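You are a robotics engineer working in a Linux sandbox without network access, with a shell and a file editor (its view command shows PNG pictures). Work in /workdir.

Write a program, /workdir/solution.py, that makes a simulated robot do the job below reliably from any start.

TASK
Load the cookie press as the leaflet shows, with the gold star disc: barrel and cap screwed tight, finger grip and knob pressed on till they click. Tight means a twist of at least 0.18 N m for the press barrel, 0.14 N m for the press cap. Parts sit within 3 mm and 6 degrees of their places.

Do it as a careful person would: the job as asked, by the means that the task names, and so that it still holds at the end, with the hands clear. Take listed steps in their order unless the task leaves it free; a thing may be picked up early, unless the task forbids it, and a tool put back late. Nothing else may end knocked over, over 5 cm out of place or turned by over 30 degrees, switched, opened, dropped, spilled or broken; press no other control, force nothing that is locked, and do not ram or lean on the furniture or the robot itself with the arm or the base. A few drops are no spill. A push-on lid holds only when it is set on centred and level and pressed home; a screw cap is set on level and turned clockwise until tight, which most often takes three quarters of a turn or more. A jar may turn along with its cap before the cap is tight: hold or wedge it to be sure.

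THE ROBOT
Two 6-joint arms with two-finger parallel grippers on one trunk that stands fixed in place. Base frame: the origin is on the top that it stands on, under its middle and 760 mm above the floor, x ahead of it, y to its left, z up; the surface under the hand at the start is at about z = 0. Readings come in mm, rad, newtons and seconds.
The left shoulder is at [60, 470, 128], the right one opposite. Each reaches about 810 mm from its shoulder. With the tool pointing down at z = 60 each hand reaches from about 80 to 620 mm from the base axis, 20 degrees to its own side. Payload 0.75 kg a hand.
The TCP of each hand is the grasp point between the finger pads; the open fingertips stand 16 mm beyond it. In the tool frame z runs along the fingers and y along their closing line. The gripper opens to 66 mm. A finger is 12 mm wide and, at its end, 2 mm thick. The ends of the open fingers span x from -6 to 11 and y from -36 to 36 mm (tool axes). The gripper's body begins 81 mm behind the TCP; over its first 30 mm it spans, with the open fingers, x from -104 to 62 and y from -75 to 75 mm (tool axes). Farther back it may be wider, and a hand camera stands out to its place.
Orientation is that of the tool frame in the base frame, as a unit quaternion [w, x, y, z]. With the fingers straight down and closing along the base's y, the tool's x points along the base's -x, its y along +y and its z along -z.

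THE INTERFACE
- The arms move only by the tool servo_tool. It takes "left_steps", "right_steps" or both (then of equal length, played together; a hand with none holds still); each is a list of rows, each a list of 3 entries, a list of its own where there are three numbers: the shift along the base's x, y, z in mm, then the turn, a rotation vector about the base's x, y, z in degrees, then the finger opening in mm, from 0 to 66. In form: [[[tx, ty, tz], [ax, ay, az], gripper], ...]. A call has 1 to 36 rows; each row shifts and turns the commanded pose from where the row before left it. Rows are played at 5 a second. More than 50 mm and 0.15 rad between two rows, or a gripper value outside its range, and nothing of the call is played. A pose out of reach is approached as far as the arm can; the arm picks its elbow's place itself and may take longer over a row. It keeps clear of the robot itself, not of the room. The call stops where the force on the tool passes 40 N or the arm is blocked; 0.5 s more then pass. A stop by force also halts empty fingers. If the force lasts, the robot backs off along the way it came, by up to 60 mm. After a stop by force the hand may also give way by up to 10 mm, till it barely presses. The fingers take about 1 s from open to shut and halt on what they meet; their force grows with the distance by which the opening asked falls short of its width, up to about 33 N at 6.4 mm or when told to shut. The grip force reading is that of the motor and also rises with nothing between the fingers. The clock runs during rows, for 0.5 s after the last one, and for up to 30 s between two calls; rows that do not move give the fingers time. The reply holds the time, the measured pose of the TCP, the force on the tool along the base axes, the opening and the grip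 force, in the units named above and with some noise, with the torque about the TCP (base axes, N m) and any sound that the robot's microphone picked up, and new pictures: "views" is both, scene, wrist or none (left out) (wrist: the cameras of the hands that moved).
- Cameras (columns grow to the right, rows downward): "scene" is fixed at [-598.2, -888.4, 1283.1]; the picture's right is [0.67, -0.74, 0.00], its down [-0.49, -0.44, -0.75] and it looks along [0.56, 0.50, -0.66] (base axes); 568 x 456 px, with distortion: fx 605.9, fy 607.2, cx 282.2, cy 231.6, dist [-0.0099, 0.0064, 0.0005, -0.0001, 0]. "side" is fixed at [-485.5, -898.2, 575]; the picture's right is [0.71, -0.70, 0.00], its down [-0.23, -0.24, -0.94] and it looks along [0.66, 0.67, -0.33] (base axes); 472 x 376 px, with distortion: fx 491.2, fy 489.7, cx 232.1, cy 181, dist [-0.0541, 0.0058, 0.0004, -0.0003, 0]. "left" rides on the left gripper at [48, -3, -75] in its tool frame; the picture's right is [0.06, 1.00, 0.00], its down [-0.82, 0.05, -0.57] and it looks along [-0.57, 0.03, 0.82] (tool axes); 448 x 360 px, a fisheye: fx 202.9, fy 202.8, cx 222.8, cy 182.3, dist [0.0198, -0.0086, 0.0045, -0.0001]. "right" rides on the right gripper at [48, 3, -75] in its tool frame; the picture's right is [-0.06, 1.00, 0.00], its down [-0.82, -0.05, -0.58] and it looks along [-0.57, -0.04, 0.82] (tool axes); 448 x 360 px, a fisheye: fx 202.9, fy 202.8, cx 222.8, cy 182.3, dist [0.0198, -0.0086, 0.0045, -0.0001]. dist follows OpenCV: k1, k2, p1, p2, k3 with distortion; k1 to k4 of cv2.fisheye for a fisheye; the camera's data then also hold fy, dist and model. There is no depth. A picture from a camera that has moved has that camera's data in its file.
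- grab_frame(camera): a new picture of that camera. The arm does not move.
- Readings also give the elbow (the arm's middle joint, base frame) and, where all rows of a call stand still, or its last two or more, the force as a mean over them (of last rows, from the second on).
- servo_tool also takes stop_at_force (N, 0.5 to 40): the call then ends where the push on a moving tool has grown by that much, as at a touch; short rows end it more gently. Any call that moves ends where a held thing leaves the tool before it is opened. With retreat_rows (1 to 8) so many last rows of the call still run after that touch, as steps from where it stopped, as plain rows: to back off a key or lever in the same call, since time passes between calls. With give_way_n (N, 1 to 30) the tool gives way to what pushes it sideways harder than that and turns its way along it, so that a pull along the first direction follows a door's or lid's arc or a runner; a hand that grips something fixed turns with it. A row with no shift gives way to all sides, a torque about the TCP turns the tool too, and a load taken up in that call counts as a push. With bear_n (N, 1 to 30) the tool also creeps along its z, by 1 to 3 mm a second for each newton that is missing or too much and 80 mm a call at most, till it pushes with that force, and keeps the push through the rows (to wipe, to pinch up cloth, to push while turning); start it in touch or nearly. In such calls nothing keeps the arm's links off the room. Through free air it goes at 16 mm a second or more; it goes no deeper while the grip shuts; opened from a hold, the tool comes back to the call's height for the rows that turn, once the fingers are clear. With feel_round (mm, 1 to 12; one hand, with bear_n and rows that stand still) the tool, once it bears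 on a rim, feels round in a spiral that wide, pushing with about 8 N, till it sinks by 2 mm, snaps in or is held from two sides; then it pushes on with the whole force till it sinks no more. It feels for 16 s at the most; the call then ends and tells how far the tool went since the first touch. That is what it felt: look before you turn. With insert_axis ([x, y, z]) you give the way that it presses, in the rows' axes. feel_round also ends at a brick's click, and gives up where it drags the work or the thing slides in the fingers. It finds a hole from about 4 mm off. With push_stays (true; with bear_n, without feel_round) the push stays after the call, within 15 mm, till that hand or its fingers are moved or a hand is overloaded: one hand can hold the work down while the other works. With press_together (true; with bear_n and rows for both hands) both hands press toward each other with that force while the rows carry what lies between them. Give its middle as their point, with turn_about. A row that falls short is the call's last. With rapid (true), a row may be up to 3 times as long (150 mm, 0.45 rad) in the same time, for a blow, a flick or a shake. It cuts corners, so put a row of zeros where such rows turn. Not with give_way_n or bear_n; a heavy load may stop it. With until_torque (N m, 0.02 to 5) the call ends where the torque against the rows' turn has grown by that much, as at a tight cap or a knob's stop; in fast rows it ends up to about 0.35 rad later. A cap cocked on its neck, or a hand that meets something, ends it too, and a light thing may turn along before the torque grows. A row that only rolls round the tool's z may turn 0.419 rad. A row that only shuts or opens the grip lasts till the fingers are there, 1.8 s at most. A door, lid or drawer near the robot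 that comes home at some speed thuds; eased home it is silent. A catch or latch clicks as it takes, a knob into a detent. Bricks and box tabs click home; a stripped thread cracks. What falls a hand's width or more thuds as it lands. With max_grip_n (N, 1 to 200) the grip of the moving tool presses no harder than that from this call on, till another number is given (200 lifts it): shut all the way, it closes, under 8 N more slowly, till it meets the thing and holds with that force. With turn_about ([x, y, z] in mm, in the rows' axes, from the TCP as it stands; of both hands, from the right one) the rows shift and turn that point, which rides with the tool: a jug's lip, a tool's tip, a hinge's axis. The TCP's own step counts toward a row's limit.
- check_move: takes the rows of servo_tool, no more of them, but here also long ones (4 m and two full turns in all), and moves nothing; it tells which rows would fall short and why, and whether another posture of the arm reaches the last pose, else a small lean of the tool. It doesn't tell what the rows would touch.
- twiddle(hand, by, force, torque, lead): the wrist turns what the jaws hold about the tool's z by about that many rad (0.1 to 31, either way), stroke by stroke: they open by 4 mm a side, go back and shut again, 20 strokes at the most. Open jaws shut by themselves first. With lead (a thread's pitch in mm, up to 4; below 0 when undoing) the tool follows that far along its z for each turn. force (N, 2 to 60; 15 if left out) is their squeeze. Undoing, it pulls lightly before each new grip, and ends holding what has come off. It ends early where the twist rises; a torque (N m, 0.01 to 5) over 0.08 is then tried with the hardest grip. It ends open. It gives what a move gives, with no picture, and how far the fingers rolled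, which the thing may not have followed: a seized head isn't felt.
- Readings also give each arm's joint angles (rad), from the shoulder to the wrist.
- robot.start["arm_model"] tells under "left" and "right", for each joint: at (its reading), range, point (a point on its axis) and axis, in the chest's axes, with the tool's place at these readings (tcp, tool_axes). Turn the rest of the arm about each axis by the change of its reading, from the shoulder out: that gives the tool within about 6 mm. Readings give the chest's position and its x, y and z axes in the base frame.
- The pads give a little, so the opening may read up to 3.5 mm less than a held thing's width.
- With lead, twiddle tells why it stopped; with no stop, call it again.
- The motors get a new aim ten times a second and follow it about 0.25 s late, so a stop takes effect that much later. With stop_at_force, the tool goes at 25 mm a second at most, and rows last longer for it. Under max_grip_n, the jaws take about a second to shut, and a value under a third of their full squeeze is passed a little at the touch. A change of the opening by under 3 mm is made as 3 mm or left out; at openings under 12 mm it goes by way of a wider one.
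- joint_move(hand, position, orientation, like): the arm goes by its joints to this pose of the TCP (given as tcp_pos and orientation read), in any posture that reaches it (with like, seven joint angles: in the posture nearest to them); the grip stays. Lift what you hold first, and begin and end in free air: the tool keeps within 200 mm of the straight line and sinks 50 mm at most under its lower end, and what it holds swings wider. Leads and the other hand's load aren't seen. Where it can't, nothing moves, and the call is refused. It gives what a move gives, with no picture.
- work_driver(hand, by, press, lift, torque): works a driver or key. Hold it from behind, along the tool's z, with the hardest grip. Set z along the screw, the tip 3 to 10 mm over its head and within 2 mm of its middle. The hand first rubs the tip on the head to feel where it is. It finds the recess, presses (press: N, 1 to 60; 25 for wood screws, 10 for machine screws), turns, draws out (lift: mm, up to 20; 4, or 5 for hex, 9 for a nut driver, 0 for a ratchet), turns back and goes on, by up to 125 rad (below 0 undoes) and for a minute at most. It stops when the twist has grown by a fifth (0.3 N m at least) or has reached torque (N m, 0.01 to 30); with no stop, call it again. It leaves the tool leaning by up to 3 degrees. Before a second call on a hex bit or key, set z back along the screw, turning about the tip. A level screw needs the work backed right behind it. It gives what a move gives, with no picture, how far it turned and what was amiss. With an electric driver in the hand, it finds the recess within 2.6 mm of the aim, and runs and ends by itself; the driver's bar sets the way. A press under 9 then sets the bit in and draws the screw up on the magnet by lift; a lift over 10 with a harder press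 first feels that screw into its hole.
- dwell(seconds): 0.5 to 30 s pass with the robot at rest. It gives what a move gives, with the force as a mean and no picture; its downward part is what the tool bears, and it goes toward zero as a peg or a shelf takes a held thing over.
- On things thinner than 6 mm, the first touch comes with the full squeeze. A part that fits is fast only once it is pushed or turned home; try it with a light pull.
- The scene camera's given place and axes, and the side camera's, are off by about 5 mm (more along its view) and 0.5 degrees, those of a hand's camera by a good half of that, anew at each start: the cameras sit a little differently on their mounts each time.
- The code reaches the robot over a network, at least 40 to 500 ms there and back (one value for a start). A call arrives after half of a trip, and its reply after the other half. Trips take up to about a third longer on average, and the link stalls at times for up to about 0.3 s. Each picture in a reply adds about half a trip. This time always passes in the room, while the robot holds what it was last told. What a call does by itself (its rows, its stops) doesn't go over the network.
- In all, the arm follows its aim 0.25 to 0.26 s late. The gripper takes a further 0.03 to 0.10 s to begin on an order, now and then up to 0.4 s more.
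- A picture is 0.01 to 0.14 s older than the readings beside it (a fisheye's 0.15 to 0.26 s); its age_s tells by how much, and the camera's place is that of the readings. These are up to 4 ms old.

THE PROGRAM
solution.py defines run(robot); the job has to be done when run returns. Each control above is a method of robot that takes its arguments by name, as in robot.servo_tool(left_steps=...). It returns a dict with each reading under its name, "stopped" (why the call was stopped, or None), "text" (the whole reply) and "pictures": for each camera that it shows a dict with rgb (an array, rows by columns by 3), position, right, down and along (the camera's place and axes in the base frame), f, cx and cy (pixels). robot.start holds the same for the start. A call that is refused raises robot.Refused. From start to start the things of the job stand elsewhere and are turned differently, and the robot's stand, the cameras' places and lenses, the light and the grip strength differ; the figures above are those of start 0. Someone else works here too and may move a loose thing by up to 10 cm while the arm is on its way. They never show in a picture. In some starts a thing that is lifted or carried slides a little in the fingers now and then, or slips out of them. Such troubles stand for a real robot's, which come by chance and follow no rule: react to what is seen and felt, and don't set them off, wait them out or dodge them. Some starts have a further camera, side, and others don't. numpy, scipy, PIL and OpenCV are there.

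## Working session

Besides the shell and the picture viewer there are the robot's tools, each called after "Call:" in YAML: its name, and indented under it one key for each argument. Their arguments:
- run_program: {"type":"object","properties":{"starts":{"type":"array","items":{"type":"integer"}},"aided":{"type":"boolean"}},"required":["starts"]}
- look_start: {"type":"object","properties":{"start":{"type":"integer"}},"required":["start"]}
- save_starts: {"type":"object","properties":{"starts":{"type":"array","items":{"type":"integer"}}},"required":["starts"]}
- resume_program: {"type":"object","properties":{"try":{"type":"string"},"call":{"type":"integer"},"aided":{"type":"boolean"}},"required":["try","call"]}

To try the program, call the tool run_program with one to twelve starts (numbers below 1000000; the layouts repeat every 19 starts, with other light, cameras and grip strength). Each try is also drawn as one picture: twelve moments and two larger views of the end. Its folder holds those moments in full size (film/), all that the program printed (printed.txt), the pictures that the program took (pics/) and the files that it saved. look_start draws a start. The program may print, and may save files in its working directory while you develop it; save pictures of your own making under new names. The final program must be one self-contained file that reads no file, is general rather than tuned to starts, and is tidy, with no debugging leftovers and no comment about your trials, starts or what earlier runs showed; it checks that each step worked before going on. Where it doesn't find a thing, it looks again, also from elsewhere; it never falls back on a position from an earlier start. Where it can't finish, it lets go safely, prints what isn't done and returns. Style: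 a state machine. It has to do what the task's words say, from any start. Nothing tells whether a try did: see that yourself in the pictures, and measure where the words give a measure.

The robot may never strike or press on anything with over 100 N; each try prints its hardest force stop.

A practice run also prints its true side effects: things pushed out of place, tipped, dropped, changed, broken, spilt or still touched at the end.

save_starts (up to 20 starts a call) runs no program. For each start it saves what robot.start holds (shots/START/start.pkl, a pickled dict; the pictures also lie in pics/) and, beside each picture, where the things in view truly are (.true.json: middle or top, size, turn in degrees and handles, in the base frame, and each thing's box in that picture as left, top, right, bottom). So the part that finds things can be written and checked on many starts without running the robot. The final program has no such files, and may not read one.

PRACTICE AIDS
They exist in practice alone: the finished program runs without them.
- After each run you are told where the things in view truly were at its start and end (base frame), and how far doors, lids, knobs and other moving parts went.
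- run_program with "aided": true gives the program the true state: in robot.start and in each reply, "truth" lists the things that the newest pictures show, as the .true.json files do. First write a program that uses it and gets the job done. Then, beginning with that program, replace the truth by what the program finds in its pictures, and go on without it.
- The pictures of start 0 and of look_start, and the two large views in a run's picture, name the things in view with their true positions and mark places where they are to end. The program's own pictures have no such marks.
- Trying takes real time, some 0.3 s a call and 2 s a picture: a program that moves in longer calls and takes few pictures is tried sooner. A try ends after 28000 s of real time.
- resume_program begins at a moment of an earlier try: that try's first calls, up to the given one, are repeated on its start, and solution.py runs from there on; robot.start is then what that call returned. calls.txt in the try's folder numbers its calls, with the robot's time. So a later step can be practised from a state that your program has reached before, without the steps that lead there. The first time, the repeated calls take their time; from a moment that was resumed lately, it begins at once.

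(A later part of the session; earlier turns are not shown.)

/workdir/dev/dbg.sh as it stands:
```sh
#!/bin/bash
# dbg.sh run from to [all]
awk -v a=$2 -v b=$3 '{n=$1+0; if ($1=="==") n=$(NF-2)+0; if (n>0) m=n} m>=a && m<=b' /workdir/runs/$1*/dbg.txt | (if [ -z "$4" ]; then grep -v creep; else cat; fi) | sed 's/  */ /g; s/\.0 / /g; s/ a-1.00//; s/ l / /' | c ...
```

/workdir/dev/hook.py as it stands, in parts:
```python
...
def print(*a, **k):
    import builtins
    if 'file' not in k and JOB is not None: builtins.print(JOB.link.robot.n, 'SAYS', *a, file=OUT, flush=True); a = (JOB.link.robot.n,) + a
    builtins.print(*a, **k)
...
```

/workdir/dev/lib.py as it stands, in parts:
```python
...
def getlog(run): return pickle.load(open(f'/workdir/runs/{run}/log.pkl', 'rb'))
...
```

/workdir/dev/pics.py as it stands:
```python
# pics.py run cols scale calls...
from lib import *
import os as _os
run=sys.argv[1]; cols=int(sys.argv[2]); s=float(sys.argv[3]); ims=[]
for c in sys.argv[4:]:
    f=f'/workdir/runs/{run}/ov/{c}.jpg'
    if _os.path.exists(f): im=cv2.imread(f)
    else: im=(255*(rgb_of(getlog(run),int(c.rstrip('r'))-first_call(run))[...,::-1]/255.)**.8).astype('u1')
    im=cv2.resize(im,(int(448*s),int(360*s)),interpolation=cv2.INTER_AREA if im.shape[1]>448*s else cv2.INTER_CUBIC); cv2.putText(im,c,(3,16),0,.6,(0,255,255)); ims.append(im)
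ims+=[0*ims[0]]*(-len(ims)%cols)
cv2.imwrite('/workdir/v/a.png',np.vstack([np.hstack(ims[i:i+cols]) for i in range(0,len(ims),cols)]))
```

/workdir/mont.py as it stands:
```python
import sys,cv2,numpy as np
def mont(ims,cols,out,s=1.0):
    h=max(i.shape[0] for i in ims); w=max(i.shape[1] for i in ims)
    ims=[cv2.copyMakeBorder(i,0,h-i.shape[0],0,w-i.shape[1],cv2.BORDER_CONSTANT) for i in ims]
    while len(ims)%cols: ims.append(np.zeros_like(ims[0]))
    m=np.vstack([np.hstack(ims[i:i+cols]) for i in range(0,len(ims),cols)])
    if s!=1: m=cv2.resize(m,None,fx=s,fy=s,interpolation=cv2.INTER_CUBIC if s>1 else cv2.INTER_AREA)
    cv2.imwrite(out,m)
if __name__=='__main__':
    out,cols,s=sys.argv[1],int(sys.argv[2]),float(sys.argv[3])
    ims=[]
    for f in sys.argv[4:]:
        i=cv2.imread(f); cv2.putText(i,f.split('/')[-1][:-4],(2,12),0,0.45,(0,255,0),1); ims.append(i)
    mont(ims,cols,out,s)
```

Call:
run_program:
  starts: [19,21,23,24,26,27,30,33,35,36]
  aided: true

```text
start 19: the program ran to its end; ended at 367 s after 282 calls; force stops 0; side effects: none; picture: runs/019_start19/film.png
truly, at the start (base frame, mm): cookie press foot middle [212.0, 17.0, 26.0], turned -97.0 degrees; star disc middle [161.0, 125.0, 21.0], turned -97.0 degrees; dough log middle [288.0, 209.0, 51.0], turned -97.0 degrees; press plunger middle [276.0, -117.0, 66.0], turned -97.0 degrees; press barrel middle [307.0, 121.0, 70.0], turned -97.0 degrees; press cap middle [149.0, -85.0, 26.0], turned -97.0 degrees; finger grip middle [317.0, 4.0, 18.0], turned -97.0 degrees; plunger knob middle [226.0, -191.0, 28.0], turned -97.0 degrees; glass water bottle middle [402.0, 380.0, 153.0], turned 15.0 degrees; baking board middle [232.0, 15.0, 10.0], turned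 -97.0 degrees; clover disc middle [172.0, 214.0, 21.0], turned -97.0 degrees; glass globe vase middle [568.0, 325.0, 122.0], turned -5.0 degrees; pine cone middle [498.0, 519.0, 40.0], turned -5.0 degrees; orange half middle [260.0, -350.0, 28.0], turned -5.0 degrees; cut glass bowl middle [515.0, 544.0, 55.0], turned -5.0 degrees; orange half middle [317.0, -390.0, 28.0], turned -5.0 degrees
truly, at the end (base frame, mm): cookie press foot middle [214.0, 16.0, 26.0], turned 148.0 degrees; star disc middle [213.0, 15.0, 25.0], turned 110.0 degrees; dough log middle [215.0, 18.0, 65.0], turned -99.0 degrees; press plunger middle [276.0, -117.0, 66.0], turned -97.0 degrees; press barrel middle [214.0, 16.0, 83.0], turned -71.0 degrees; press cap middle [149.0, -86.0, 26.0], turned -97.0 degrees; finger grip middle [317.0, 4.0, 18.0], turned -97.0 degrees; plunger knob middle [226.0, -191.0, 28.0], turned -97.0 degrees; orange half middle [260.0, -350.0, 28.0], turned -5.0 degrees; clover disc middle [173.0, 214.0, 21.0], turned -97.0 degrees; orange half middle [253.0, -419.0, 28.0], turned -5.0 degrees; fruit plate middle [276.0, -386.0, 11.0], turned -5.0 degrees; orange half middle [317.0, -390.0, 28.0], turned -5.0 degrees; baking board middle [232.0, 14.0, 10.0], turned -97.0 degrees; glass water bottle middle [402.0, 380.0, 153.0], turned 15.0 degrees; cup of rice middle [271.0, -557.0, 26.0], turned -5.0 degrees
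truly, parts that move: wire bail turns from 0 (shut) to 115 (open) degrees: 0 at the start, 0 to 0 on the way, 0 at the end
258 the left hand can't reach its goal
266 the left hand can't reach its goal
274 the left hand can't reach its goal
282 the left hand can't reach its goal

start 21: the program ran to its end; ended at 397 s after 322 calls; force stops 0; side effects: none; picture: runs/019_start21/film.png
truly, at the start (base frame, mm): cookie press foot middle [221.0, 48.0, 26.0], turned -86.0 degrees; star disc middle [148.0, 143.0, 21.0], turned -86.0 degrees; dough log middle [256.0, 251.0, 51.0], turned -86.0 degrees; press plunger middle [309.0, -71.0, 66.0], turned -86.0 degrees; press barrel middle [292.0, 168.0, 70.0], turned -86.0 degrees; press cap middle [179.0, -66.0, 26.0], turned -86.0 degrees; finger grip middle [325.0, 55.0, 18.0], turned -86.0 degrees; plunger knob middle [275.0, -154.0, 28.0], turned -86.0 degrees; wire bail middle [354.0, 442.0, 299.0], turned to 0.0 degrees (shut 0.0, open 115.0); bottle stopper middle [354.0, 442.0, 305.0], turned 22.0 degrees; glass water bottle middle [354.0, 442.0, 153.0], turned 22.0 degrees; cup of rice middle [339.0, -504.0, 26.0], turned 2.0 degrees; cream jug middle [501.0, -589.0, 73.0], turned -158.0 degrees; beach stone middle [494.0, 454.0, 160.0], turned -149.0 degrees; orange half middle [304.0, -370.0, 28.0], turned 2.0 degrees; orange half middle [364.0, -333.0, 28.0], turned 2.0 degrees
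truly, at the end (base frame, mm): cookie press foot middle [217.0, 52.0, 26.0], turned -153.0 degrees; star disc middle [218.0, 53.0, 25.0], turned 157.0 degrees; dough log middle [219.0, 54.0, 65.0], turned -97.0 degrees; press plunger middle [217.0, 52.0, 158.0], turned -86.0 degrees; press barrel middle [217.0, 52.0, 83.0], turned -23.0 degrees; press cap middle [175.0, -69.0, 26.0], turned -84.0 degrees; finger grip middle [325.0, 55.0, 18.0], turned -86.0 degrees; plunger knob middle [275.0, -154.0, 28.0], turned -86.0 degrees; baking board middle [241.0, 49.0, 10.0], turned -86.0 degrees; orange half middle [302.0, -300.0, 28.0], turned 2.0 degrees; orange half middle [304.0, -370.0, 28.0], turned 2.0 degrees; orange half middle [364.0, -333.0, 28.0], turned 2.0 degrees; fruit plate middle [323.0, -334.0, 11.0], turned 2.0 degrees; cup of rice middle [339.0, -504.0, 26.0], turned 2.0 degrees; clover disc middle [142.0, 232.0, 21.0], turned -86.0 degrees; juice glass middle [584.0, -286.0, 54.0], turned -88.0 degrees
truly, parts that move: wire bail turns from 0 (shut) to 115 (open) degrees: 0 at the start, 0 to 0 on the way, 0 at the end
319 the left arm was stopped: stopped in row 5 (left hand): the held thing left the tool; the commanded pose is now the measured one
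320 the left hand can't reach its goal
321 the left hand can't reach its goal
322 the left hand can't reach its goal

start 23: the program ran to its end; ended at 675 s after 385 calls; force stops 0; side effects: none; picture: runs/019_start23/film.png
truly, at the start (base frame, mm): cookie press foot middle [202.0, 104.0, 26.0], turned -89.0 degrees; star disc middle [136.0, 203.0, 21.0], turned -89.0 degrees; dough log middle [250.0, 305.0, 51.0], turned -89.0 degrees; press plunger middle [283.0, -20.0, 66.0], turned -89.0 degrees; press barrel middle [281.0, 220.0, 70.0], turned -89.0 degrees; press cap middle [153.0, -7.0, 26.0], turned -89.0 degrees; finger grip middle [307.0, 105.0, 18.0], turned -89.0 degrees; plunger knob middle [244.0, -101.0, 28.0], turned -89.0 degrees; bottle stopper middle [346.0, 463.0, 305.0], turned 21.0 degrees; cream jug middle [473.0, -570.0, 73.0], turned -159.0 degrees; glass water bottle middle [346.0, 463.0, 153.0], turned 21.0 degrees; cup of rice middle [312.0, -482.0, 26.0], turned 1.0 degrees; beach stone middle [485.0, 473.0, 160.0], turned -150.0 degrees; orange half middle [341.0, -312.0, 28.0], turned 1.0 degrees; orange half middle [280.0, -347.0, 28.0], turned 1.0 degrees; walnut middle [308.0, -632.0, 23.0], turned 91.0 degrees
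truly, at the end (base frame, mm): cookie press foot middle [201.0, 101.0, 26.0], turned -126.0 degrees; star disc middle [201.0, 101.0, 25.0], turned -176.0 degrees; dough log middle [202.0, 100.0, 65.0], turned -100.0 degrees; press plunger middle [201.0, 100.0, 158.0], turned -101.0 degrees; press barrel middle [201.0, 101.0, 83.0], turned 9.0 degrees; press cap middle [152.0, 15.0, 26.0], turned -89.0 degrees; finger grip middle [307.0, 105.0, 18.0], turned -89.0 degrees; plunger knob middle [244.0, -101.0, 28.0], turned -89.0 degrees; orange half middle [280.0, -277.0, 28.0], turned 1.0 degrees; orange half middle [280.0, -347.0, 28.0], turned 1.0 degrees; orange half middle [341.0, -312.0, 28.0], turned 1.0 degrees; fruit plate middle [300.0, -312.0, 11.0], turned 1.0 degrees; wire bail middle [346.0, 463.0, 299.0], turned to 0.0 degrees (shut 0.0, open 115.0); bottle stopper middle [346.0, 463.0, 305.0], turned 21.0 degrees; clover disc middle [135.0, 293.0, 21.0], turned -89.0 degrees; baking board middle [222.0, 104.0, 10.0], turned -89.0 degrees
truly, parts that move: wire bail turns from 0 (shut) to 115 (open) degrees: 0 at the start, 0 to 0 on the way, 0 at the end
71 the barrel isn't where it was
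343 the left arm was stopped: stopped in row 5 (left hand): the held thing left the tool; the commanded pose is now the measured one
357 the cap isn't where it was
371 the cap isn't where it was
385 the cap isn't where it was

start 24: the program ran to its end; ended at 350 s after 255 calls; force stops 0; side effects: none; picture: runs/019_start24/film.png
truly, at the start (base frame, mm): cookie press foot middle [222.0, 36.0, 26.0], turned -100.0 degrees; star disc middle [176.0, 146.0, 21.0], turned -100.0 degrees; dough log middle [307.0, 224.0, 51.0], turned -100.0 degrees; press plunger middle [279.0, -101.0, 66.0], turned -100.0 degrees; press barrel middle [321.0, 135.0, 70.0], turned -100.0 degrees; press cap middle [154.0, -64.0, 26.0], turned -100.0 degrees; finger grip middle [326.0, 17.0, 18.0], turned -100.0 degrees; plunger knob middle [225.0, -173.0, 28.0], turned -100.0 degrees; bottle stopper middle [421.0, 384.0, 305.0], turned 13.0 degrees; wire bail middle [421.0, 384.0, 299.0], turned to 0.0 degrees (shut 0.0, open 115.0); baking board middle [242.0, 32.0, 10.0], turned -100.0 degrees; glass water bottle middle [421.0, 384.0, 153.0], turned 13.0 degrees; beach stone middle [560.0, 374.0, 160.0], turned -158.0 degrees; clover disc middle [192.0, 234.0, 21.0], turned -100.0 degrees; beach stone middle [603.0, 391.0, 149.0], turned -58.0 degrees; glass globe vase middle [584.0, 323.0, 122.0], turned -7.0 degrees
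truly, at the end (base frame, mm): cookie press foot middle [222.0, 35.0, 26.0], turned 161.0 degrees; star disc middle [220.0, 35.0, 25.0], turned 122.0 degrees; dough log middle [357.0, 205.0, 33.0], turned -77.0 degrees; press plunger middle [279.0, -102.0, 66.0], turned -100.0 degrees; press barrel middle [222.0, 35.0, 83.0], turned -59.0 degrees; press cap middle [154.0, -64.0, 26.0], turned -100.0 degrees; finger grip middle [326.0, 17.0, 18.0], turned -100.0 degrees; plunger knob middle [226.0, -173.0, 28.0], turned -100.0 degrees; orange half middle [254.0, -341.0, 28.0], turned -7.0 degrees; baking board middle [242.0, 32.0, 10.0], turned -100.0 degrees; orange half middle [245.0, -410.0, 28.0], turned -7.0 degrees; fruit plate middle [270.0, -378.0, 11.0], turned -7.0 degrees; orange half middle [310.0, -383.0, 28.0], turned -7.0 degrees; clover disc middle [192.0, 234.0, 21.0], turned -100.0 degrees; cup of rice middle [258.0, -548.0, 26.0], turned -7.0 degrees; wire bail middle [421.0, 384.0, 299.0], turned to 0.0 degrees (shut 0.0, open 115.0)
truly, parts that move: wire bail turns from 0 (shut) to 115 (open) degrees: 0 at the start, 0 to 0 on the way, 0 at the end
188 the left arm was stopped: stopped in row 5 (left hand): the held thing left the tool; the commanded pose is now the measured one
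219 the dough isn't in sight
237 the dough isn't in sight
255 the dough isn't in sight

start 26: the program ran to its end; ended at 836 s after 671 calls; force stops 0; side effects: press grip is still touched; picture: runs/019_start26/film.png
truly, at the start (base frame, mm): cookie press foot middle [209.0, 10.0, 26.0], turned -96.0 degrees; star disc middle [155.0, 117.0, 21.0], turned -96.0 degrees; dough log middle [281.0, 203.0, 51.0], turned -96.0 degrees; press plunger middle [274.0, -123.0, 66.0], turned -96.0 degrees; press barrel middle [301.0, 115.0, 70.0], turned -96.0 degrees; press cap middle [147.0, -94.0, 26.0], turned -96.0 degrees; finger grip middle [313.0, -2.0, 18.0], turned -96.0 degrees; plunger knob middle [226.0, -198.0, 28.0], turned -96.0 degrees; wire bail middle [396.0, 378.0, 299.0], turned to 0.0 degrees (shut 0.0, open 115.0); bottle stopper middle [396.0, 378.0, 305.0], turned 16.0 degrees; glass water bottle middle [396.0, 378.0, 153.0], turned 16.0 degrees; beach stone middle [536.0, 374.0, 160.0], turned -156.0 degrees; baking board middle [229.0, 8.0, 10.0], turned -96.0 degrees; beach stone middle [577.0, 393.0, 149.0], turned -56.0 degrees; glass globe vase middle [562.0, 324.0, 122.0], turned -4.0 degrees; beach stone middle [614.0, 366.0, 152.0], turned -173.0 degrees
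truly, at the end (base frame, mm): cookie press foot middle [207.0, 21.0, 26.0], turned 178.0 degrees; star disc middle [208.0, 21.0, 25.0], turned 140.0 degrees; dough log middle [207.0, 20.0, 65.0], turned -148.0 degrees; press plunger middle [207.0, 21.0, 158.0], turned -136.0 degrees; press barrel middle [207.0, 21.0, 83.0], turned -46.0 degrees; press cap middle [207.0, 21.0, 143.0], turned -117.0 degrees; finger grip middle [207.0, 20.0, 171.0], turned -56.0 degrees; plunger knob middle [226.0, -199.0, 28.0], turned -96.0 degrees; baking board middle [229.0, 7.0, 10.0], turned -96.0 degrees; orange half middle [263.0, -354.0, 28.0], turned -4.0 degrees; orange half middle [257.0, -424.0, 28.0], turned -5.0 degrees; fruit plate middle [280.0, -391.0, 11.0], turned -4.0 degrees; clover disc middle [165.0, 206.0, 21.0], turned -96.0 degrees; orange half middle [321.0, -394.0, 28.0], turned -4.0 degrees; cup of rice middle [277.0, -561.0, 26.0], turned -4.0 degrees; juice glass middle [545.0, -371.0, 54.0], turned -94.0 degrees
truly, parts that move: wire bail turns from 0 (shut) to 115 (open) degrees: 0 at the start, 0 to 0 on the way, 0 at the end
671 the finger grip doesn't go onto the cap
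671 the left hand finds no free way
671 the left hand finds no free way
671 the left hand finds no free way

start 27: the program ran to its end; ended at 896 s after 689 calls; force stops 0; side effects: none; picture: runs/019_start27/film.png
truly, at the start (base frame, mm): cookie press foot middle [188.0, 112.0, 26.0], turned -79.0 degrees; star disc middle [105.0, 198.0, 21.0], turned -79.0 degrees; dough log middle [199.0, 318.0, 51.0], turned -79.0 degrees; press plunger middle [290.0, 5.0, 66.0], turned -79.0 degrees; press barrel middle [245.0, 240.0, 70.0], turned -79.0 degrees; press cap middle [160.0, -5.0, 26.0], turned -79.0 degrees; finger grip middle [291.0, 132.0, 18.0], turned -79.0 degrees; plunger knob middle [266.0, -82.0, 28.0], turned -79.0 degrees; beach stone middle [422.0, 484.0, 161.0], turned 54.0 degrees; beach stone middle [419.0, 423.0, 145.0], turned 167.0 degrees; beach stone middle [453.0, 442.0, 162.0], turned 118.0 degrees; beach stone middle [415.0, 529.0, 160.0], turned -143.0 degrees; beach stone middle [456.0, 472.0, 145.0], turned -97.0 degrees; beach stone middle [441.0, 518.0, 129.0], turned 123.0 degrees; beach stone middle [500.0, 444.0, 155.0], turned 81.0 degrees; beach stone middle [486.0, 397.0, 130.0], turned 15.0 degrees
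truly, at the end (base frame, mm): cookie press foot middle [185.0, 127.0, 26.0], turned -124.0 degrees; star disc middle [184.0, 127.0, 25.0], turned -170.0 degrees; dough log middle [184.0, 129.0, 65.0], turned -107.0 degrees; press plunger middle [184.0, 127.0, 158.0], turned -86.0 degrees; press barrel middle [185.0, 127.0, 83.0], turned 12.0 degrees; press cap middle [185.0, 127.0, 143.0], turned 63.0 degrees; finger grip middle [185.0, 127.0, 151.0], turned -59.0 degrees; plunger knob middle [184.0, 127.0, 216.0], turned -79.0 degrees; orange half middle [315.0, -243.0, 28.0], turned 9.0 degrees; orange half middle [326.0, -312.0, 28.0], turned 9.0 degrees; orange half middle [381.0, -268.0, 28.0], turned 9.0 degrees; fruit plate middle [341.0, -274.0, 11.0], turned 9.0 degrees; clover disc middle [88.0, 286.0, 21.0], turned -79.0 degrees; cup of rice middle [376.0, -441.0, 26.0], turned 9.0 degrees; baking board middle [208.0, 115.0, 10.0], turned -79.0 degrees; beach stone middle [419.0, 423.0, 145.0], turned 167.0 degrees

start 30: the program ran to its end; ended at 857 s after 621 calls; force stops 0; side effects: press grip is still touched; picture: runs/019_start30/film.png
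truly, at the start (base frame, mm): cookie press foot middle [190.0, 114.0, 26.0], turned -93.0 degrees; star disc middle [129.0, 217.0, 21.0], turned -93.0 degrees; dough log middle [249.0, 311.0, 51.0], turned -93.0 degrees; press plunger middle [263.0, -15.0, 66.0], turned -93.0 degrees; press barrel middle [275.0, 225.0, 70.0], turned -93.0 degrees; press cap middle [134.0, 6.0, 26.0], turned -93.0 degrees; finger grip middle [294.0, 109.0, 18.0], turned -93.0 degrees; plunger knob middle [220.0, -93.0, 28.0], turned -93.0 degrees; cream jug middle [427.0, -572.0, 73.0], turned -162.0 degrees; bottle stopper middle [348.0, 466.0, 305.0], turned 18.0 degrees; wire bail middle [348.0, 466.0, 299.0], turned to 0.0 degrees (shut 0.0, open 115.0); cup of rice middle [270.0, -477.0, 26.0], turned -2.0 degrees; orange half middle [307.0, -308.0, 28.0], turned -2.0 degrees; orange half middle [245.0, -340.0, 28.0], turned -2.0 degrees; walnut middle [259.0, -626.0, 23.0], turned 88.0 degrees; walnut middle [224.0, -604.0, 23.0], turned -152.0 degrees
truly, at the end (base frame, mm): cookie press foot middle [189.0, 125.0, 26.0], turned -152.0 degrees; star disc middle [189.0, 124.0, 25.0], turned 174.0 degrees; dough log middle [188.0, 123.0, 65.0], turned -112.0 degrees; press plunger middle [188.0, 125.0, 158.0], turned -116.0 degrees; press barrel middle [189.0, 125.0, 83.0], turned -17.0 degrees; press cap middle [189.0, 125.0, 143.0], turned 31.0 degrees; finger grip middle [191.0, 125.0, 171.0], turned 93.0 degrees; plunger knob middle [220.0, -94.0, 28.0], turned -93.0 degrees; baking board middle [210.0, 112.0, 10.0], turned -93.0 degrees; orange half middle [247.0, -271.0, 28.0], turned -2.0 degrees; orange half middle [245.0, -340.0, 28.0], turned -2.0 degrees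; fruit plate middle [266.0, -306.0, 11.0], turned -2.0 degrees; orange half middle [307.0, -308.0, 28.0], turned -2.0 degrees; clover disc middle [134.0, 306.0, 21.0], turned -93.0 degrees; cup of rice middle [270.0, -477.0, 26.0], turned -2.0 degrees; juice glass middle [529.0, -275.0, 54.0], turned -92.0 degrees
truly, parts that move: wire bail turns from 0 (shut) to 115 (open) degrees: 0 at the start, 0 to 0 on the way, 0 at the end
621 the finger grip doesn't go onto the cap
621 the left hand finds no free way
621 the left hand finds no free way
621 the left hand finds no free way

start 33: the program ran to its end; ended at 1105 s after 759 calls; force stops 0; side effects: none; picture: runs/019_start33/film.png
truly, at the start (base frame, mm): cookie press foot middle [179.0, 99.0, 26.0], turned -91.0 degrees; star disc middle [116.0, 200.0, 21.0], turned -91.0 degrees; dough log middle [233.0, 298.0, 51.0], turned -91.0 degrees; press plunger middle [257.0, -28.0, 66.0], turned -91.0 degrees; press barrel middle [262.0, 212.0, 70.0], turned -91.0 degrees; press cap middle [127.0, -10.0, 26.0], turned -91.0 degrees; finger grip middle [284.0, 97.0, 18.0], turned -91.0 degrees; plunger knob middle [215.0, -107.0, 28.0], turned -91.0 degrees; bottle stopper middle [330.0, 485.0, 305.0], turned 20.0 degrees; wire bail middle [330.0, 485.0, 299.0], turned to 0.0 degrees (shut 0.0, open 115.0); cream jug middle [444.0, -550.0, 73.0], turned -160.0 degrees; cup of rice middle [284.0, -460.0, 26.0], turned 0.0 degrees; glass water bottle middle [330.0, 485.0, 153.0], turned 20.0 degrees; beach stone middle [469.0, 446.0, 162.0], turned 46.0 degrees; walnut middle [278.0, -610.0, 23.0], turned 90.0 degrees; beach stone middle [495.0, 401.0, 162.0], turned 109.0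 degrees
truly, at the end (base frame, mm): cookie press foot middle [188.0, 129.0, 26.0], turned -19.0 degrees; dough log middle [190.0, 129.0, 65.0], turned -128.0 degrees; press plunger middle [187.0, 129.0, 158.0], turned -128.0 degrees; press barrel middle [188.0, 129.0, 83.0], turned 114.0 degrees; press cap middle [188.0, 129.0, 143.0], turned 21.0 degrees; finger grip middle [188.0, 129.0, 151.0], turned 105.0 degrees; plunger knob middle [187.0, 129.0, 216.0], turned -91.0 degrees; orange half middle [254.0, -255.0, 28.0], turned 0.0 degrees; orange half middle [254.0, -325.0, 28.0], turned 0.0 degrees; fruit plate middle [274.0, -290.0, 11.0], turned 0.0 degrees; orange half middle [315.0, -290.0, 28.0], turned 0.0 degrees; clover disc middle [118.0, 290.0, 21.0], turned -91.0 degrees; cup of rice middle [284.0, -460.0, 26.0], turned 0.0 degrees; baking board middle [199.0, 98.0, 10.0], turned -91.0 degrees; glass water bottle middle [330.0, 485.0, 153.0], turned 20.0 degrees; juice glass middle [536.0, -250.0, 54.0], turned -90.0 degrees
truly, parts that move: wire bail turns from 0 (shut) to 115 (open) degrees: 0 at the start, 0 to 0 on the way, 0 at the end

start 35: the program ran to its end; ended at 1057 s after 625 calls; force stops 0; side effects: none; picture: runs/019_start35/film.png
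truly, at the start (base frame, mm): cookie press foot middle [250.0, 108.0, 26.0], turned -96.0 degrees; star disc middle [197.0, 215.0, 21.0], turned -96.0 degrees; dough log middle [322.0, 301.0, 51.0], turned -96.0 degrees; press plunger middle [316.0, -25.0, 66.0], turned -96.0 degrees; press barrel middle [343.0, 214.0, 70.0], turned -96.0 degrees; press cap middle [188.0, 4.0, 26.0], turned -96.0 degrees; finger grip middle [355.0, 97.0, 18.0], turned -96.0 degrees; plunger knob middle [267.0, -100.0, 28.0], turned -96.0 degrees; wire bail middle [435.0, 455.0, 299.0], turned to 0.0 degrees (shut 0.0, open 115.0); bottle stopper middle [435.0, 455.0, 305.0], turned 14.0 degrees; cream jug middle [435.0, -587.0, 73.0], turned -166.0 degrees; glass water bottle middle [435.0, 455.0, 153.0], turned 14.0 degrees; cup of rice middle [286.0, -479.0, 26.0], turned -6.0 degrees; orange half middle [335.0, -314.0, 28.0], turned -6.0 degrees; orange half middle [270.0, -342.0, 28.0], turned -6.0 degrees; fruit plate middle [294.0, -309.0, 11.0], turned -6.0 degrees
truly, at the end (base frame, mm): cookie press foot middle [248.0, 115.0, 26.0], turned 104.0 degrees; star disc middle [247.0, 115.0, 25.0], turned 80.0 degrees; dough log middle [248.0, 114.0, 65.0], turned 157.0 degrees; press plunger middle [247.0, 115.0, 158.0], turned 159.0 degrees; press barrel middle [248.0, 115.0, 83.0], turned -107.0 degrees; press cap middle [248.0, 115.0, 143.0], turned -37.0 degrees; finger grip middle [248.0, 115.0, 151.0], turned 106.0 degrees; plunger knob middle [247.0, 115.0, 216.0], turned -97.0 degrees; orange half middle [278.0, -272.0, 28.0], turned -6.0 degrees; orange half middle [270.0, -342.0, 28.0], turned -6.0 degrees; orange half middle [335.0, -314.0, 28.0], turned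 -6.0 degrees; fruit plate middle [294.0, -309.0, 11.0], turned -6.0 degrees; clover disc middle [207.0, 304.0, 21.0], turned -96.0 degrees; glass water bottle middle [435.0, 455.0, 153.0], turned 14.0 degrees; cup of rice middle [286.0, -479.0, 26.0], turned -6.0 degrees; baking board middle [271.0, 105.0, 10.0], turned -96.0 degrees
truly, parts that move: wire bail turns from 0 (shut) to 115 (open) degrees: 0 at the start, 0 to 0 on the way, 0 at the end

start 36: the simulator could not run this start; take another
```

```bash
cd /workdir; grep -h MOVED runs/019_*/dbg.txt | cut -c1-150; echo; dev/dbg.sh 019_start21 300 322 | sed 's/barrel \[.*rel/rel/'; echo; dev/dbg.sh 019_start23 60 72; dev/dbg.sh 019_start23 326 357 | sed 's/barrel \[.*rel/rel/'; echo; dev/dbg.sh 019_start24 176 203 | sed 's/barrel \[.*rel/rel/'
```

```text
== DROP plunger t 368 call 301 cpu 30
302 grip 34.4 force 0 F [-0.5 2.2 0.6] Tz 0.00 w 34.6 
303 glide [212 46 234] [1.1 0.6 1.4] yaw -72 lean 19 F [0.9 -0.9 -2.7] Tz -0.01 w 34.6 
== CHECK plunger t 372 call 303 cpu 30
304 glide [212 45 255] [0.2 0.7 -0.5] yaw -72 lean 18 F [-2 5.2 -4.3] Tz 0.01 w 65.5 
305 look plunger [212.9 49.1 107.2] t0.6 a0.96 (true [217 52 104] y-86 t0) barrel [213 49.7 26.2] t0.4 a0.83 (true [217 52 26] y-23 t0) 
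== PLAN cap t 373 call 305 cpu 30
== PICK cap t 373 call 305 cpu 31
306 glide [221 -0 255] [-3.5 1.3 -0.9] yaw -60 lean 0 F [-1.8 9.2 -3.9] Tz -0.01 w 65.5 
307 glide [174 -71 100] [1.7 -0.8 -2.6] yaw -60 lean 0 F [-0.3 3.7 0.6] Tz -0.02 w 65.5 
308 look cap [174 -69.3 12.1] t0 a0.83 (true [179 -66 12] y-86 t0) LOW barrel 0.14 
309 glide [176 -69 64] [-0.1 -2.8 1.4] yaw -60 lean 0 F [0.6 -1.6 2.4] Tz 0.06 w 65.5 
310 look cap [174.1 -69.4 12.1] t0 a0.82 (true [179 -66 12] y-86 t0) LOW barrel 0.14 
316 look cap [174.2 -69.4 12.1] t0 a0.82 (true [179 -66 12] y-86 t0) 
317 grip 0 200 force 32.5 F [0.7 -2.1 2.4] Tz 0.01 w 20.6 
318 look cap [173.6 -69.5 12.0] t0.3 a0.88 (true [178 -66 12] y-86 t0) rel [2.5 0.1 32.1 0.3 -0.1]
319 SAYS the left arm was stopped: stopped in row 5 (left hand): the held thing left the tool; the commanded pose is now the measured one
== RECOVER cap t 393 call 319 cpu 33
320 grip 66 force 0.1 F [0.9 -3.3 -0.2] Tz -0.01 w 66.1 
320 SAYS the left hand can't reach its goal
== RECOVER cap t 395 call 320 cpu 33
321 grip 66 force 0.1 F [1.6 -4.6 0.8] Tz 0.00 w 66.1 
321 SAYS the left hand can't reach its goal
== RECOVER cap t 396 call 321 cpu 33
322 grip 66 force 0.1 F [1.6 -3.9 0.5] Tz 0.02 w 66.1 
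322 SAYS the left hand can't reach its goal

== DROP star disc t 110 call 65 cpu 9
66 grip 66 force 0 F [0 0.9 2.4] Tz -0.01 w 65.9 
67 glide [203 106 67] [-0.2 -0.1 1.7] yaw -72 lean 3 F [-0.4 -0.2 -4.2] Tz 0.01 w 65.9 
== CHECK star disc t 114 call 67 cpu 9
68 glide [202 107 86] [0.7 -0.8 0.6] yaw -72 lean 3 F [1 0.2 -3.5] Tz 0.02 w 65.9 
69 look star [196 105.3 26.8] t1.6 a0.90 (true [195 100 24] y-138 t0) foot [195.6 104.9 11.9] t0 a0.79 (true [195 100 12] y-88 t0) 
== PLAN barrel t 115 call 69 cpu 10
== PICK barrel t 115 call 69 cpu 10
70 glide [110 339 190] [0.7 1.5 -5.6] yaw -48 lean 0 F [0.7 -2.2 1.5] Tz -0.01 w 65.9 
71 look barrel [109.2 342.8 12.0] t0 a0.31 (true [281 220 12] y-89 t0) LOW barrel 0.31 
71 SAYS the barrel isn't where it was
== RECOVER barrel t 121 call 71 cpu 11
72 grip 66 force 0.1 F [1.5 -2.8 3.4] Tz -0.06 w 65.9 
326 grip 34.4 force 0.1 F [-1.2 1.9 0.0] Tz 0.02 w 34.9 
327 glide [203 102 230] [-1 0.9 1.3] yaw -72 lean 1 F [-0.4 -0.5 -3.3] Tz 0.04 w 34.9 
== CHECK plunger t 546 call 327 cpu 36
328 glide [203 101 251] [0.2 0.7 -0.6] yaw -72 lean 1 F [-1.5 3.8 -1.7] Tz -0.01 w 65.9 
329 look plunger [200.8 106.6 106.4] t0.1 a0.67 (true [201 100 104] y-101 t0) barrel [200.5 108.1 25.9] t1.2 a0.70 (true [201 101 26] y9 t0) 
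== PLAN cap t 548 call 329 cpu 36
== PICK cap t 548 call 329 cpu 37
330 glide [196 69 251] [1.4 -0.8 0.0] yaw -60 lean 0 F [-1.7 6.6 -2.5] Tz -0.01 w 65.9 
331 glide [155 -3 95] [-0.8 -2 1.9] yaw -60 lean 0 F [-0.7 5.5 0.8] Tz 0.00 w 65.9 
332 look cap [153.2 -2.6 12.0] t0 a0.77 (true [153 -7 12] y-89 t0) LOW barrel 0.29 
333 glide [155 -6 67] [0.1 0.9 -2.1] yaw -60 lean 0 F [-0.4 -1 2.7] Tz -0.04 w 65.9 
334 look cap [153.2 -2.6 12.0] t0 a0.84 (true [153 -7 12] y-89 t0) LOW barrel 0.14 
338 look cap [153.3 -2.6 12.0] t0 a0.84 (true [153 -7 12] y-89 t0) LOW barrel 0.08 
339 grip 0 200 force 33 F [-0.5 1.2 3.4] Tz -0.01 w 20.9 
340 look cap [153.1 -2.8 11.9] t0.2 a0.78 (true [153 -7 12] y-89 t0) rel [1.7 0.1 33.6 0.1 -0.2]
341 glide [154 -4 71] [0.6 -0.7 4.7] yaw -60 lean 0 F [0.3 -1.2 -3.6] Tz -0.02 w 20.9 
342 look cap [152.6 -2.1 36.5] t0.6 a0.82 (true [153 -6 37] y-89 t1) rel [1.5 0.1 34.3 0.5 -0.3]
== CARRY cap t 569 call 342 cpu 39
343 SAYS the left arm was stopped: stopped in row 5 (left hand): the held thing left the tool; the commanded pose is now the measured one
== RECOVER cap t 574 call 343 cpu 40
344 grip 66 force 0.1 F [0 1.7 -1.9] Tz 0.06 w 65.9 
345 glide [155 18 198] [-0.1 -1.3 1.8] yaw -60 lean 1 F [0.3 -1.2 -3.4] Tz 0.04 w 65.9 
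== SURVEY cap t 578 call 345 cpu 41
346 glide [155 18 224] [0 0 -1.0] yaw -60 lean 1 F [-1.9 7 -3.3] Tz 0.03 w 65.9 
347 glide [211 168 301] [0.9 0.4 -1.4] yaw 1 lean 0 F [2.7 -4.9 2.7] Tz -0.03 w 65.9 
348 look cap [209.4 168.1 267.1] t0.5 a0.12 (true [152 15 12] y-89 t0) barrel [200.7 107.9 25.9] t1.2 a0.65 (true [201 101 26] y9 t0) LOW cap 0.12 
349 glide [213 168 350] [-1.5 0.1 1.2] yaw 0 lean 1 F [-2.2 5.7 -5.3] Tz -0.01 w 65.9 
350 glide [222 78 336] [0.8 0.5 -0.9] yaw 1 lean 0 F [-3.6 6.9 -6.3] Tz -0.01 w 65.9 
351 glide [222 79 235] [0.6 -0.3 -0.5] yaw 1 lean 0 F [3.8 -6.3 3.3] Tz -0.03 w 65.9 
352 look cap [221 79.6 201.2] t1 a0.17 (true [152 15 12] y-89 t0) barrel [201.6 108.9 25.8] t1.2 a0.50 (true [201 101 26] y9 t0) LOW cap 0.17 
353 glide [222 80 285] [0.2 -0.6 0.9] yaw 0 lean 0 F [-2.7 6.4 -4.7] Tz -0.01 w 65.9 
354 glide [221 239 242] [0.5 -0.2 -1.9] yaw 1 lean 0 F [1.8 -3.9 3.4] Tz 0.00 w 65.9 
355 look cap [219.2 239 207.4] t0.6 a0.10 (true [152 15 12] y-89 t0) barrel [201.1 108.3 25.7] t1.2 a0.65 (true [201 101 26] y9 t0) LOW cap 0.10 
== PLAN cap t 600 call 355 cpu 44
== PICK cap t 600 call 355 cpu 45
356 glide [222 236 291] [-1.8 0.4 1.3] yaw -60 lean 0 F [-1.9 3 -4.0] Tz -0.02 w 65.9 
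357 look cap [222 237.4 256.7] t1.3 a0.18 (true [152 15 12] y-89 t0) barrel [201.1 108.3 25.7] t1.2 a0.43 (true [201 101 26] y9 t0) LOW cap 0.18 
357 SAYS the cap isn't where it was
== RECOVER cap t 607 call 357 cpu 46

183 look dough [306.1 227.2 12.0] t0 a0.92 (true [307 224 12] y-100 t0) 
184 grip 0 6 force 4.3 F [-0.9 1.4 1.7] Tz -0.01 w 36.7 
185 look dough [304.5 225.8 11.5] t0.6 a0.58 (true [307 223 12] y-100 t1) rel [1.9 -0.8 71.7 0.1 -0.9]
186 glide [307 225 112] [-0.2 -0.7 1.7] yaw -60 lean 1 F [1.7 -0.8 -4.4] Tz 0.02 w 36.7 
187 look dough [304.6 226.4 39.3] t0.5 a0.54 (true [307 224 40] y-102 t0) rel [1.8 -1.2 72 0.2 -0.6]
== CARRY dough t 248 call 187 cpu 17
188 SAYS the left arm was stopped: stopped in row 5 (left hand): the held thing left the tool; the commanded pose is now the measured one
== RECOVER dough t 251 call 188 cpu 18
189 glide [309 227 100] [0.2 -0.1 -1.1] yaw -60 lean 1 F [-0.5 0 2.7] Tz -0.01 w 0 
201 grip 66 force 0.1 F [-0.2 -0.2 1.5] Tz -0.03 w 66 
202 grip 66 force 0.1 F [-0.1 -0.8 2.0] Tz -0.01 w 66 
203 glide [310 227 198] [-0.8 -0.4 1.9] yaw -60 lean 1 F [0.4 0.4 -2.4] Tz 0.02 w 66 
== SURVEY dough t 270 call 203 cpu 18
```

```bash
cd /workdir/dev; cat > t26.py <<'E'
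from lib import *
for run,c in (('019_start21',319),('019_start23',343),('019_start24',188)):
    log=getlog(run); n,k,r=log[c]
    prev=[x for x in log[:c] if 'left_tcp_pos' in x[2]][-1][2]
    print(run,prev['left_tcp_pos'],'->',r['left_tcp_pos'],r['left_gripper_width'],r['left_gripper_force'],r.get('heard'),'rows',np.cumsum([x[0] for x in k['left_steps']],0).round().tolist()[:7], round(r['time']-prev['time'],2))
    print([ (t['name'],t['centre'],t['tilt'],t['yaw']) for x in log[c:c+22] for t in x[2].get('truth',[]) if t['name'] in ('dough log','press cap')][-2:])
E
python3 t26.py; cd ..; grep -c . runs/019_start23/dbg.txt; dev/dbg.sh 019_start23 0 30 | grep -v "^==" | cut -c1-90; cd dev; python3 pics.py 019_start23 3 1.1 $(ls ../runs/019_start23/ov | sed 's/.jpg//' | sort -n | head -6)
```

```text
019_start21 [181.8, -68.9, 41.6] -> [181.6, -68.8, 63.7] 0.0 23.8 None rows [[0.0, -2.0, 15.0], [0.0, -2.0, 26.0], [0.0, -2.0, 37.0], [-0.0, -2.0, 41.0], [-0.0, -2.0, 41.0]] 2.5
[('dough log', [219.0, 54.0, 65.0], 0, -97.0), ('press cap', [175.0, -69.0, 26.0], 0, -84.0)]
019_start23 [148.8, -10.4, 73.6] -> [149.3, 10.5, 128.2] 0.0 25.8 None rows [[1.0, 6.0, 5.0], [1.0, 14.0, 23.0], [1.0, 22.0, 41.0], [1.0, 26.0, 48.0], [1.0, 26.0, 48.0]] 4.7
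[('dough log', [202.0, 100.0, 65.0], 0, -100.0), ('press cap', [152.0, 15.0, 26.0], 0, -89.0)]
019_start24 [304.5, 219.9, 112.4] -> [289.5, 180.5, 157.0] 21.3 0.0 None rows [[-3.0, -7.0, 7.0], [-9.0, -20.0, 15.0], [-14.0, -33.0, 31.0], [-16.0, -39.0, 37.0], [-16.0, -39.0, 37.0]] 3.2
[('dough log', [357.0, 205.0, 33.0], 90, -77.0), ('press cap', [154.0, -64.0, 26.0], 0, -100.0)]
424
1 glide [314 365 368] [-0.9 -0.1 1.6] yaw -0 lean 1 F [-2.9 1.9 -4.6] Tz 0.00 w 65.9 
2 r glide [241 -300 230] [-0.6 0.5 0.3] yaw -0 lean 0 F [0.7 0.3 -1.4] Tz -0.02 w 65.9 
3 glide [201 249 371] [-1.2 1.4 -0.5] yaw -0 lean 0 F [-1.3 2.3 -3.2] Tz -0.02 w 65.9 
4 glide [208 131 319] [1.6 -1.1 0.8] yaw -0 lean 0 F [-2 4.2 -3.0] Tz -0.02 w 65.9 
6 glide [212 164 299] [-0.6 1.4 0.7] yaw 0 lean 0 F [1.9 -5.8 3.6] Tz 0.02 w 65.9 
7 look 
8 glide [223 81 236] [-0.7 -2.5 -1.1] yaw 1 lean 0 F [-1.8 4.6 -2.4] Tz 0.00 w 65.9 
9 look star [136.5 207.6 20.0] t0 a0.95 (true [136 203 20] y-89 t0) 
10 glide [221 235 242] [-0.6 3.1 -2.4] yaw 1 lean 0 F [2.5 -3.9 2.1] Tz 0.03 w 65.9 
11 look star [135.5 207.5 20.0] t0 a0.80 (true [136 203 20] y-89 t0) 
12 glide [191 131 256] [-0.3 -2.6 3.5] yaw -29 lean 0 F [-2.5 5.1 -3.0] Tz 0.03 w 65.9 
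13 look star [137 207.8 20.0] t0 a0.88 (true [136 203 20] y-89 t0) 
14 glide [250 207 263] [1.2 2 -2.6] yaw 20 lean 0 F [3.3 -3.4 2.8] Tz 0.00 w 65.9 
15 look star [136.9 207.8 20.0] t0 a0.85 (true [136 203 20] y-89 t0) 
16 glide [205 51 207] [-1.9 -3.1 2.6] yaw -19 lean 0 F [-1.8 6.1 -3.0] Tz 0.03 w 65.9 
17 look star [136.8 207.9 20.0] t0 a0.90 (true [136 203 20] y-89 t0) 
18 r glide [224 -142 228] [0.5 0.5 2.2] yaw 61 lean 0 F [-1.6 -4.4 -2.1] Tz -0.02 w 65.9 
20 r glide [248 -240 243] [-2.4 -1.1 -2.6] yaw 31 lean 0 F [3.9 3.6 2.0] Tz 0.03 w 65.9 
21 glide [139 206 82] [0.9 0.4 -2.5] yaw -24 lean 0 F [1.3 -4.1 -0.3] Tz -0.03 w 65.9 
22 look star [136.3 208 20.0] t0 a0.82 (true [136 203 20] y-89 t0) LOW barrel 0.18 
23 glide [139 206 47] [-0.1 1.1 -0.0] yaw -24 lean 0 F [1.2 -0.4 1.0] Tz 0.00 w 65.9 
24 look star [136.4 208 20.0] t0 a0.72 (true [136 203 20] y-89 t0) LOW barrel 0.19 
29 look star [136.4 208.1 19.9] t0 a0.76 (true [136 203 20] y-89 t0) 
30 grip 0 20 force 19.9 F [-0.4 -1.8 4.5] Tz -0.03 w 48.2 
```

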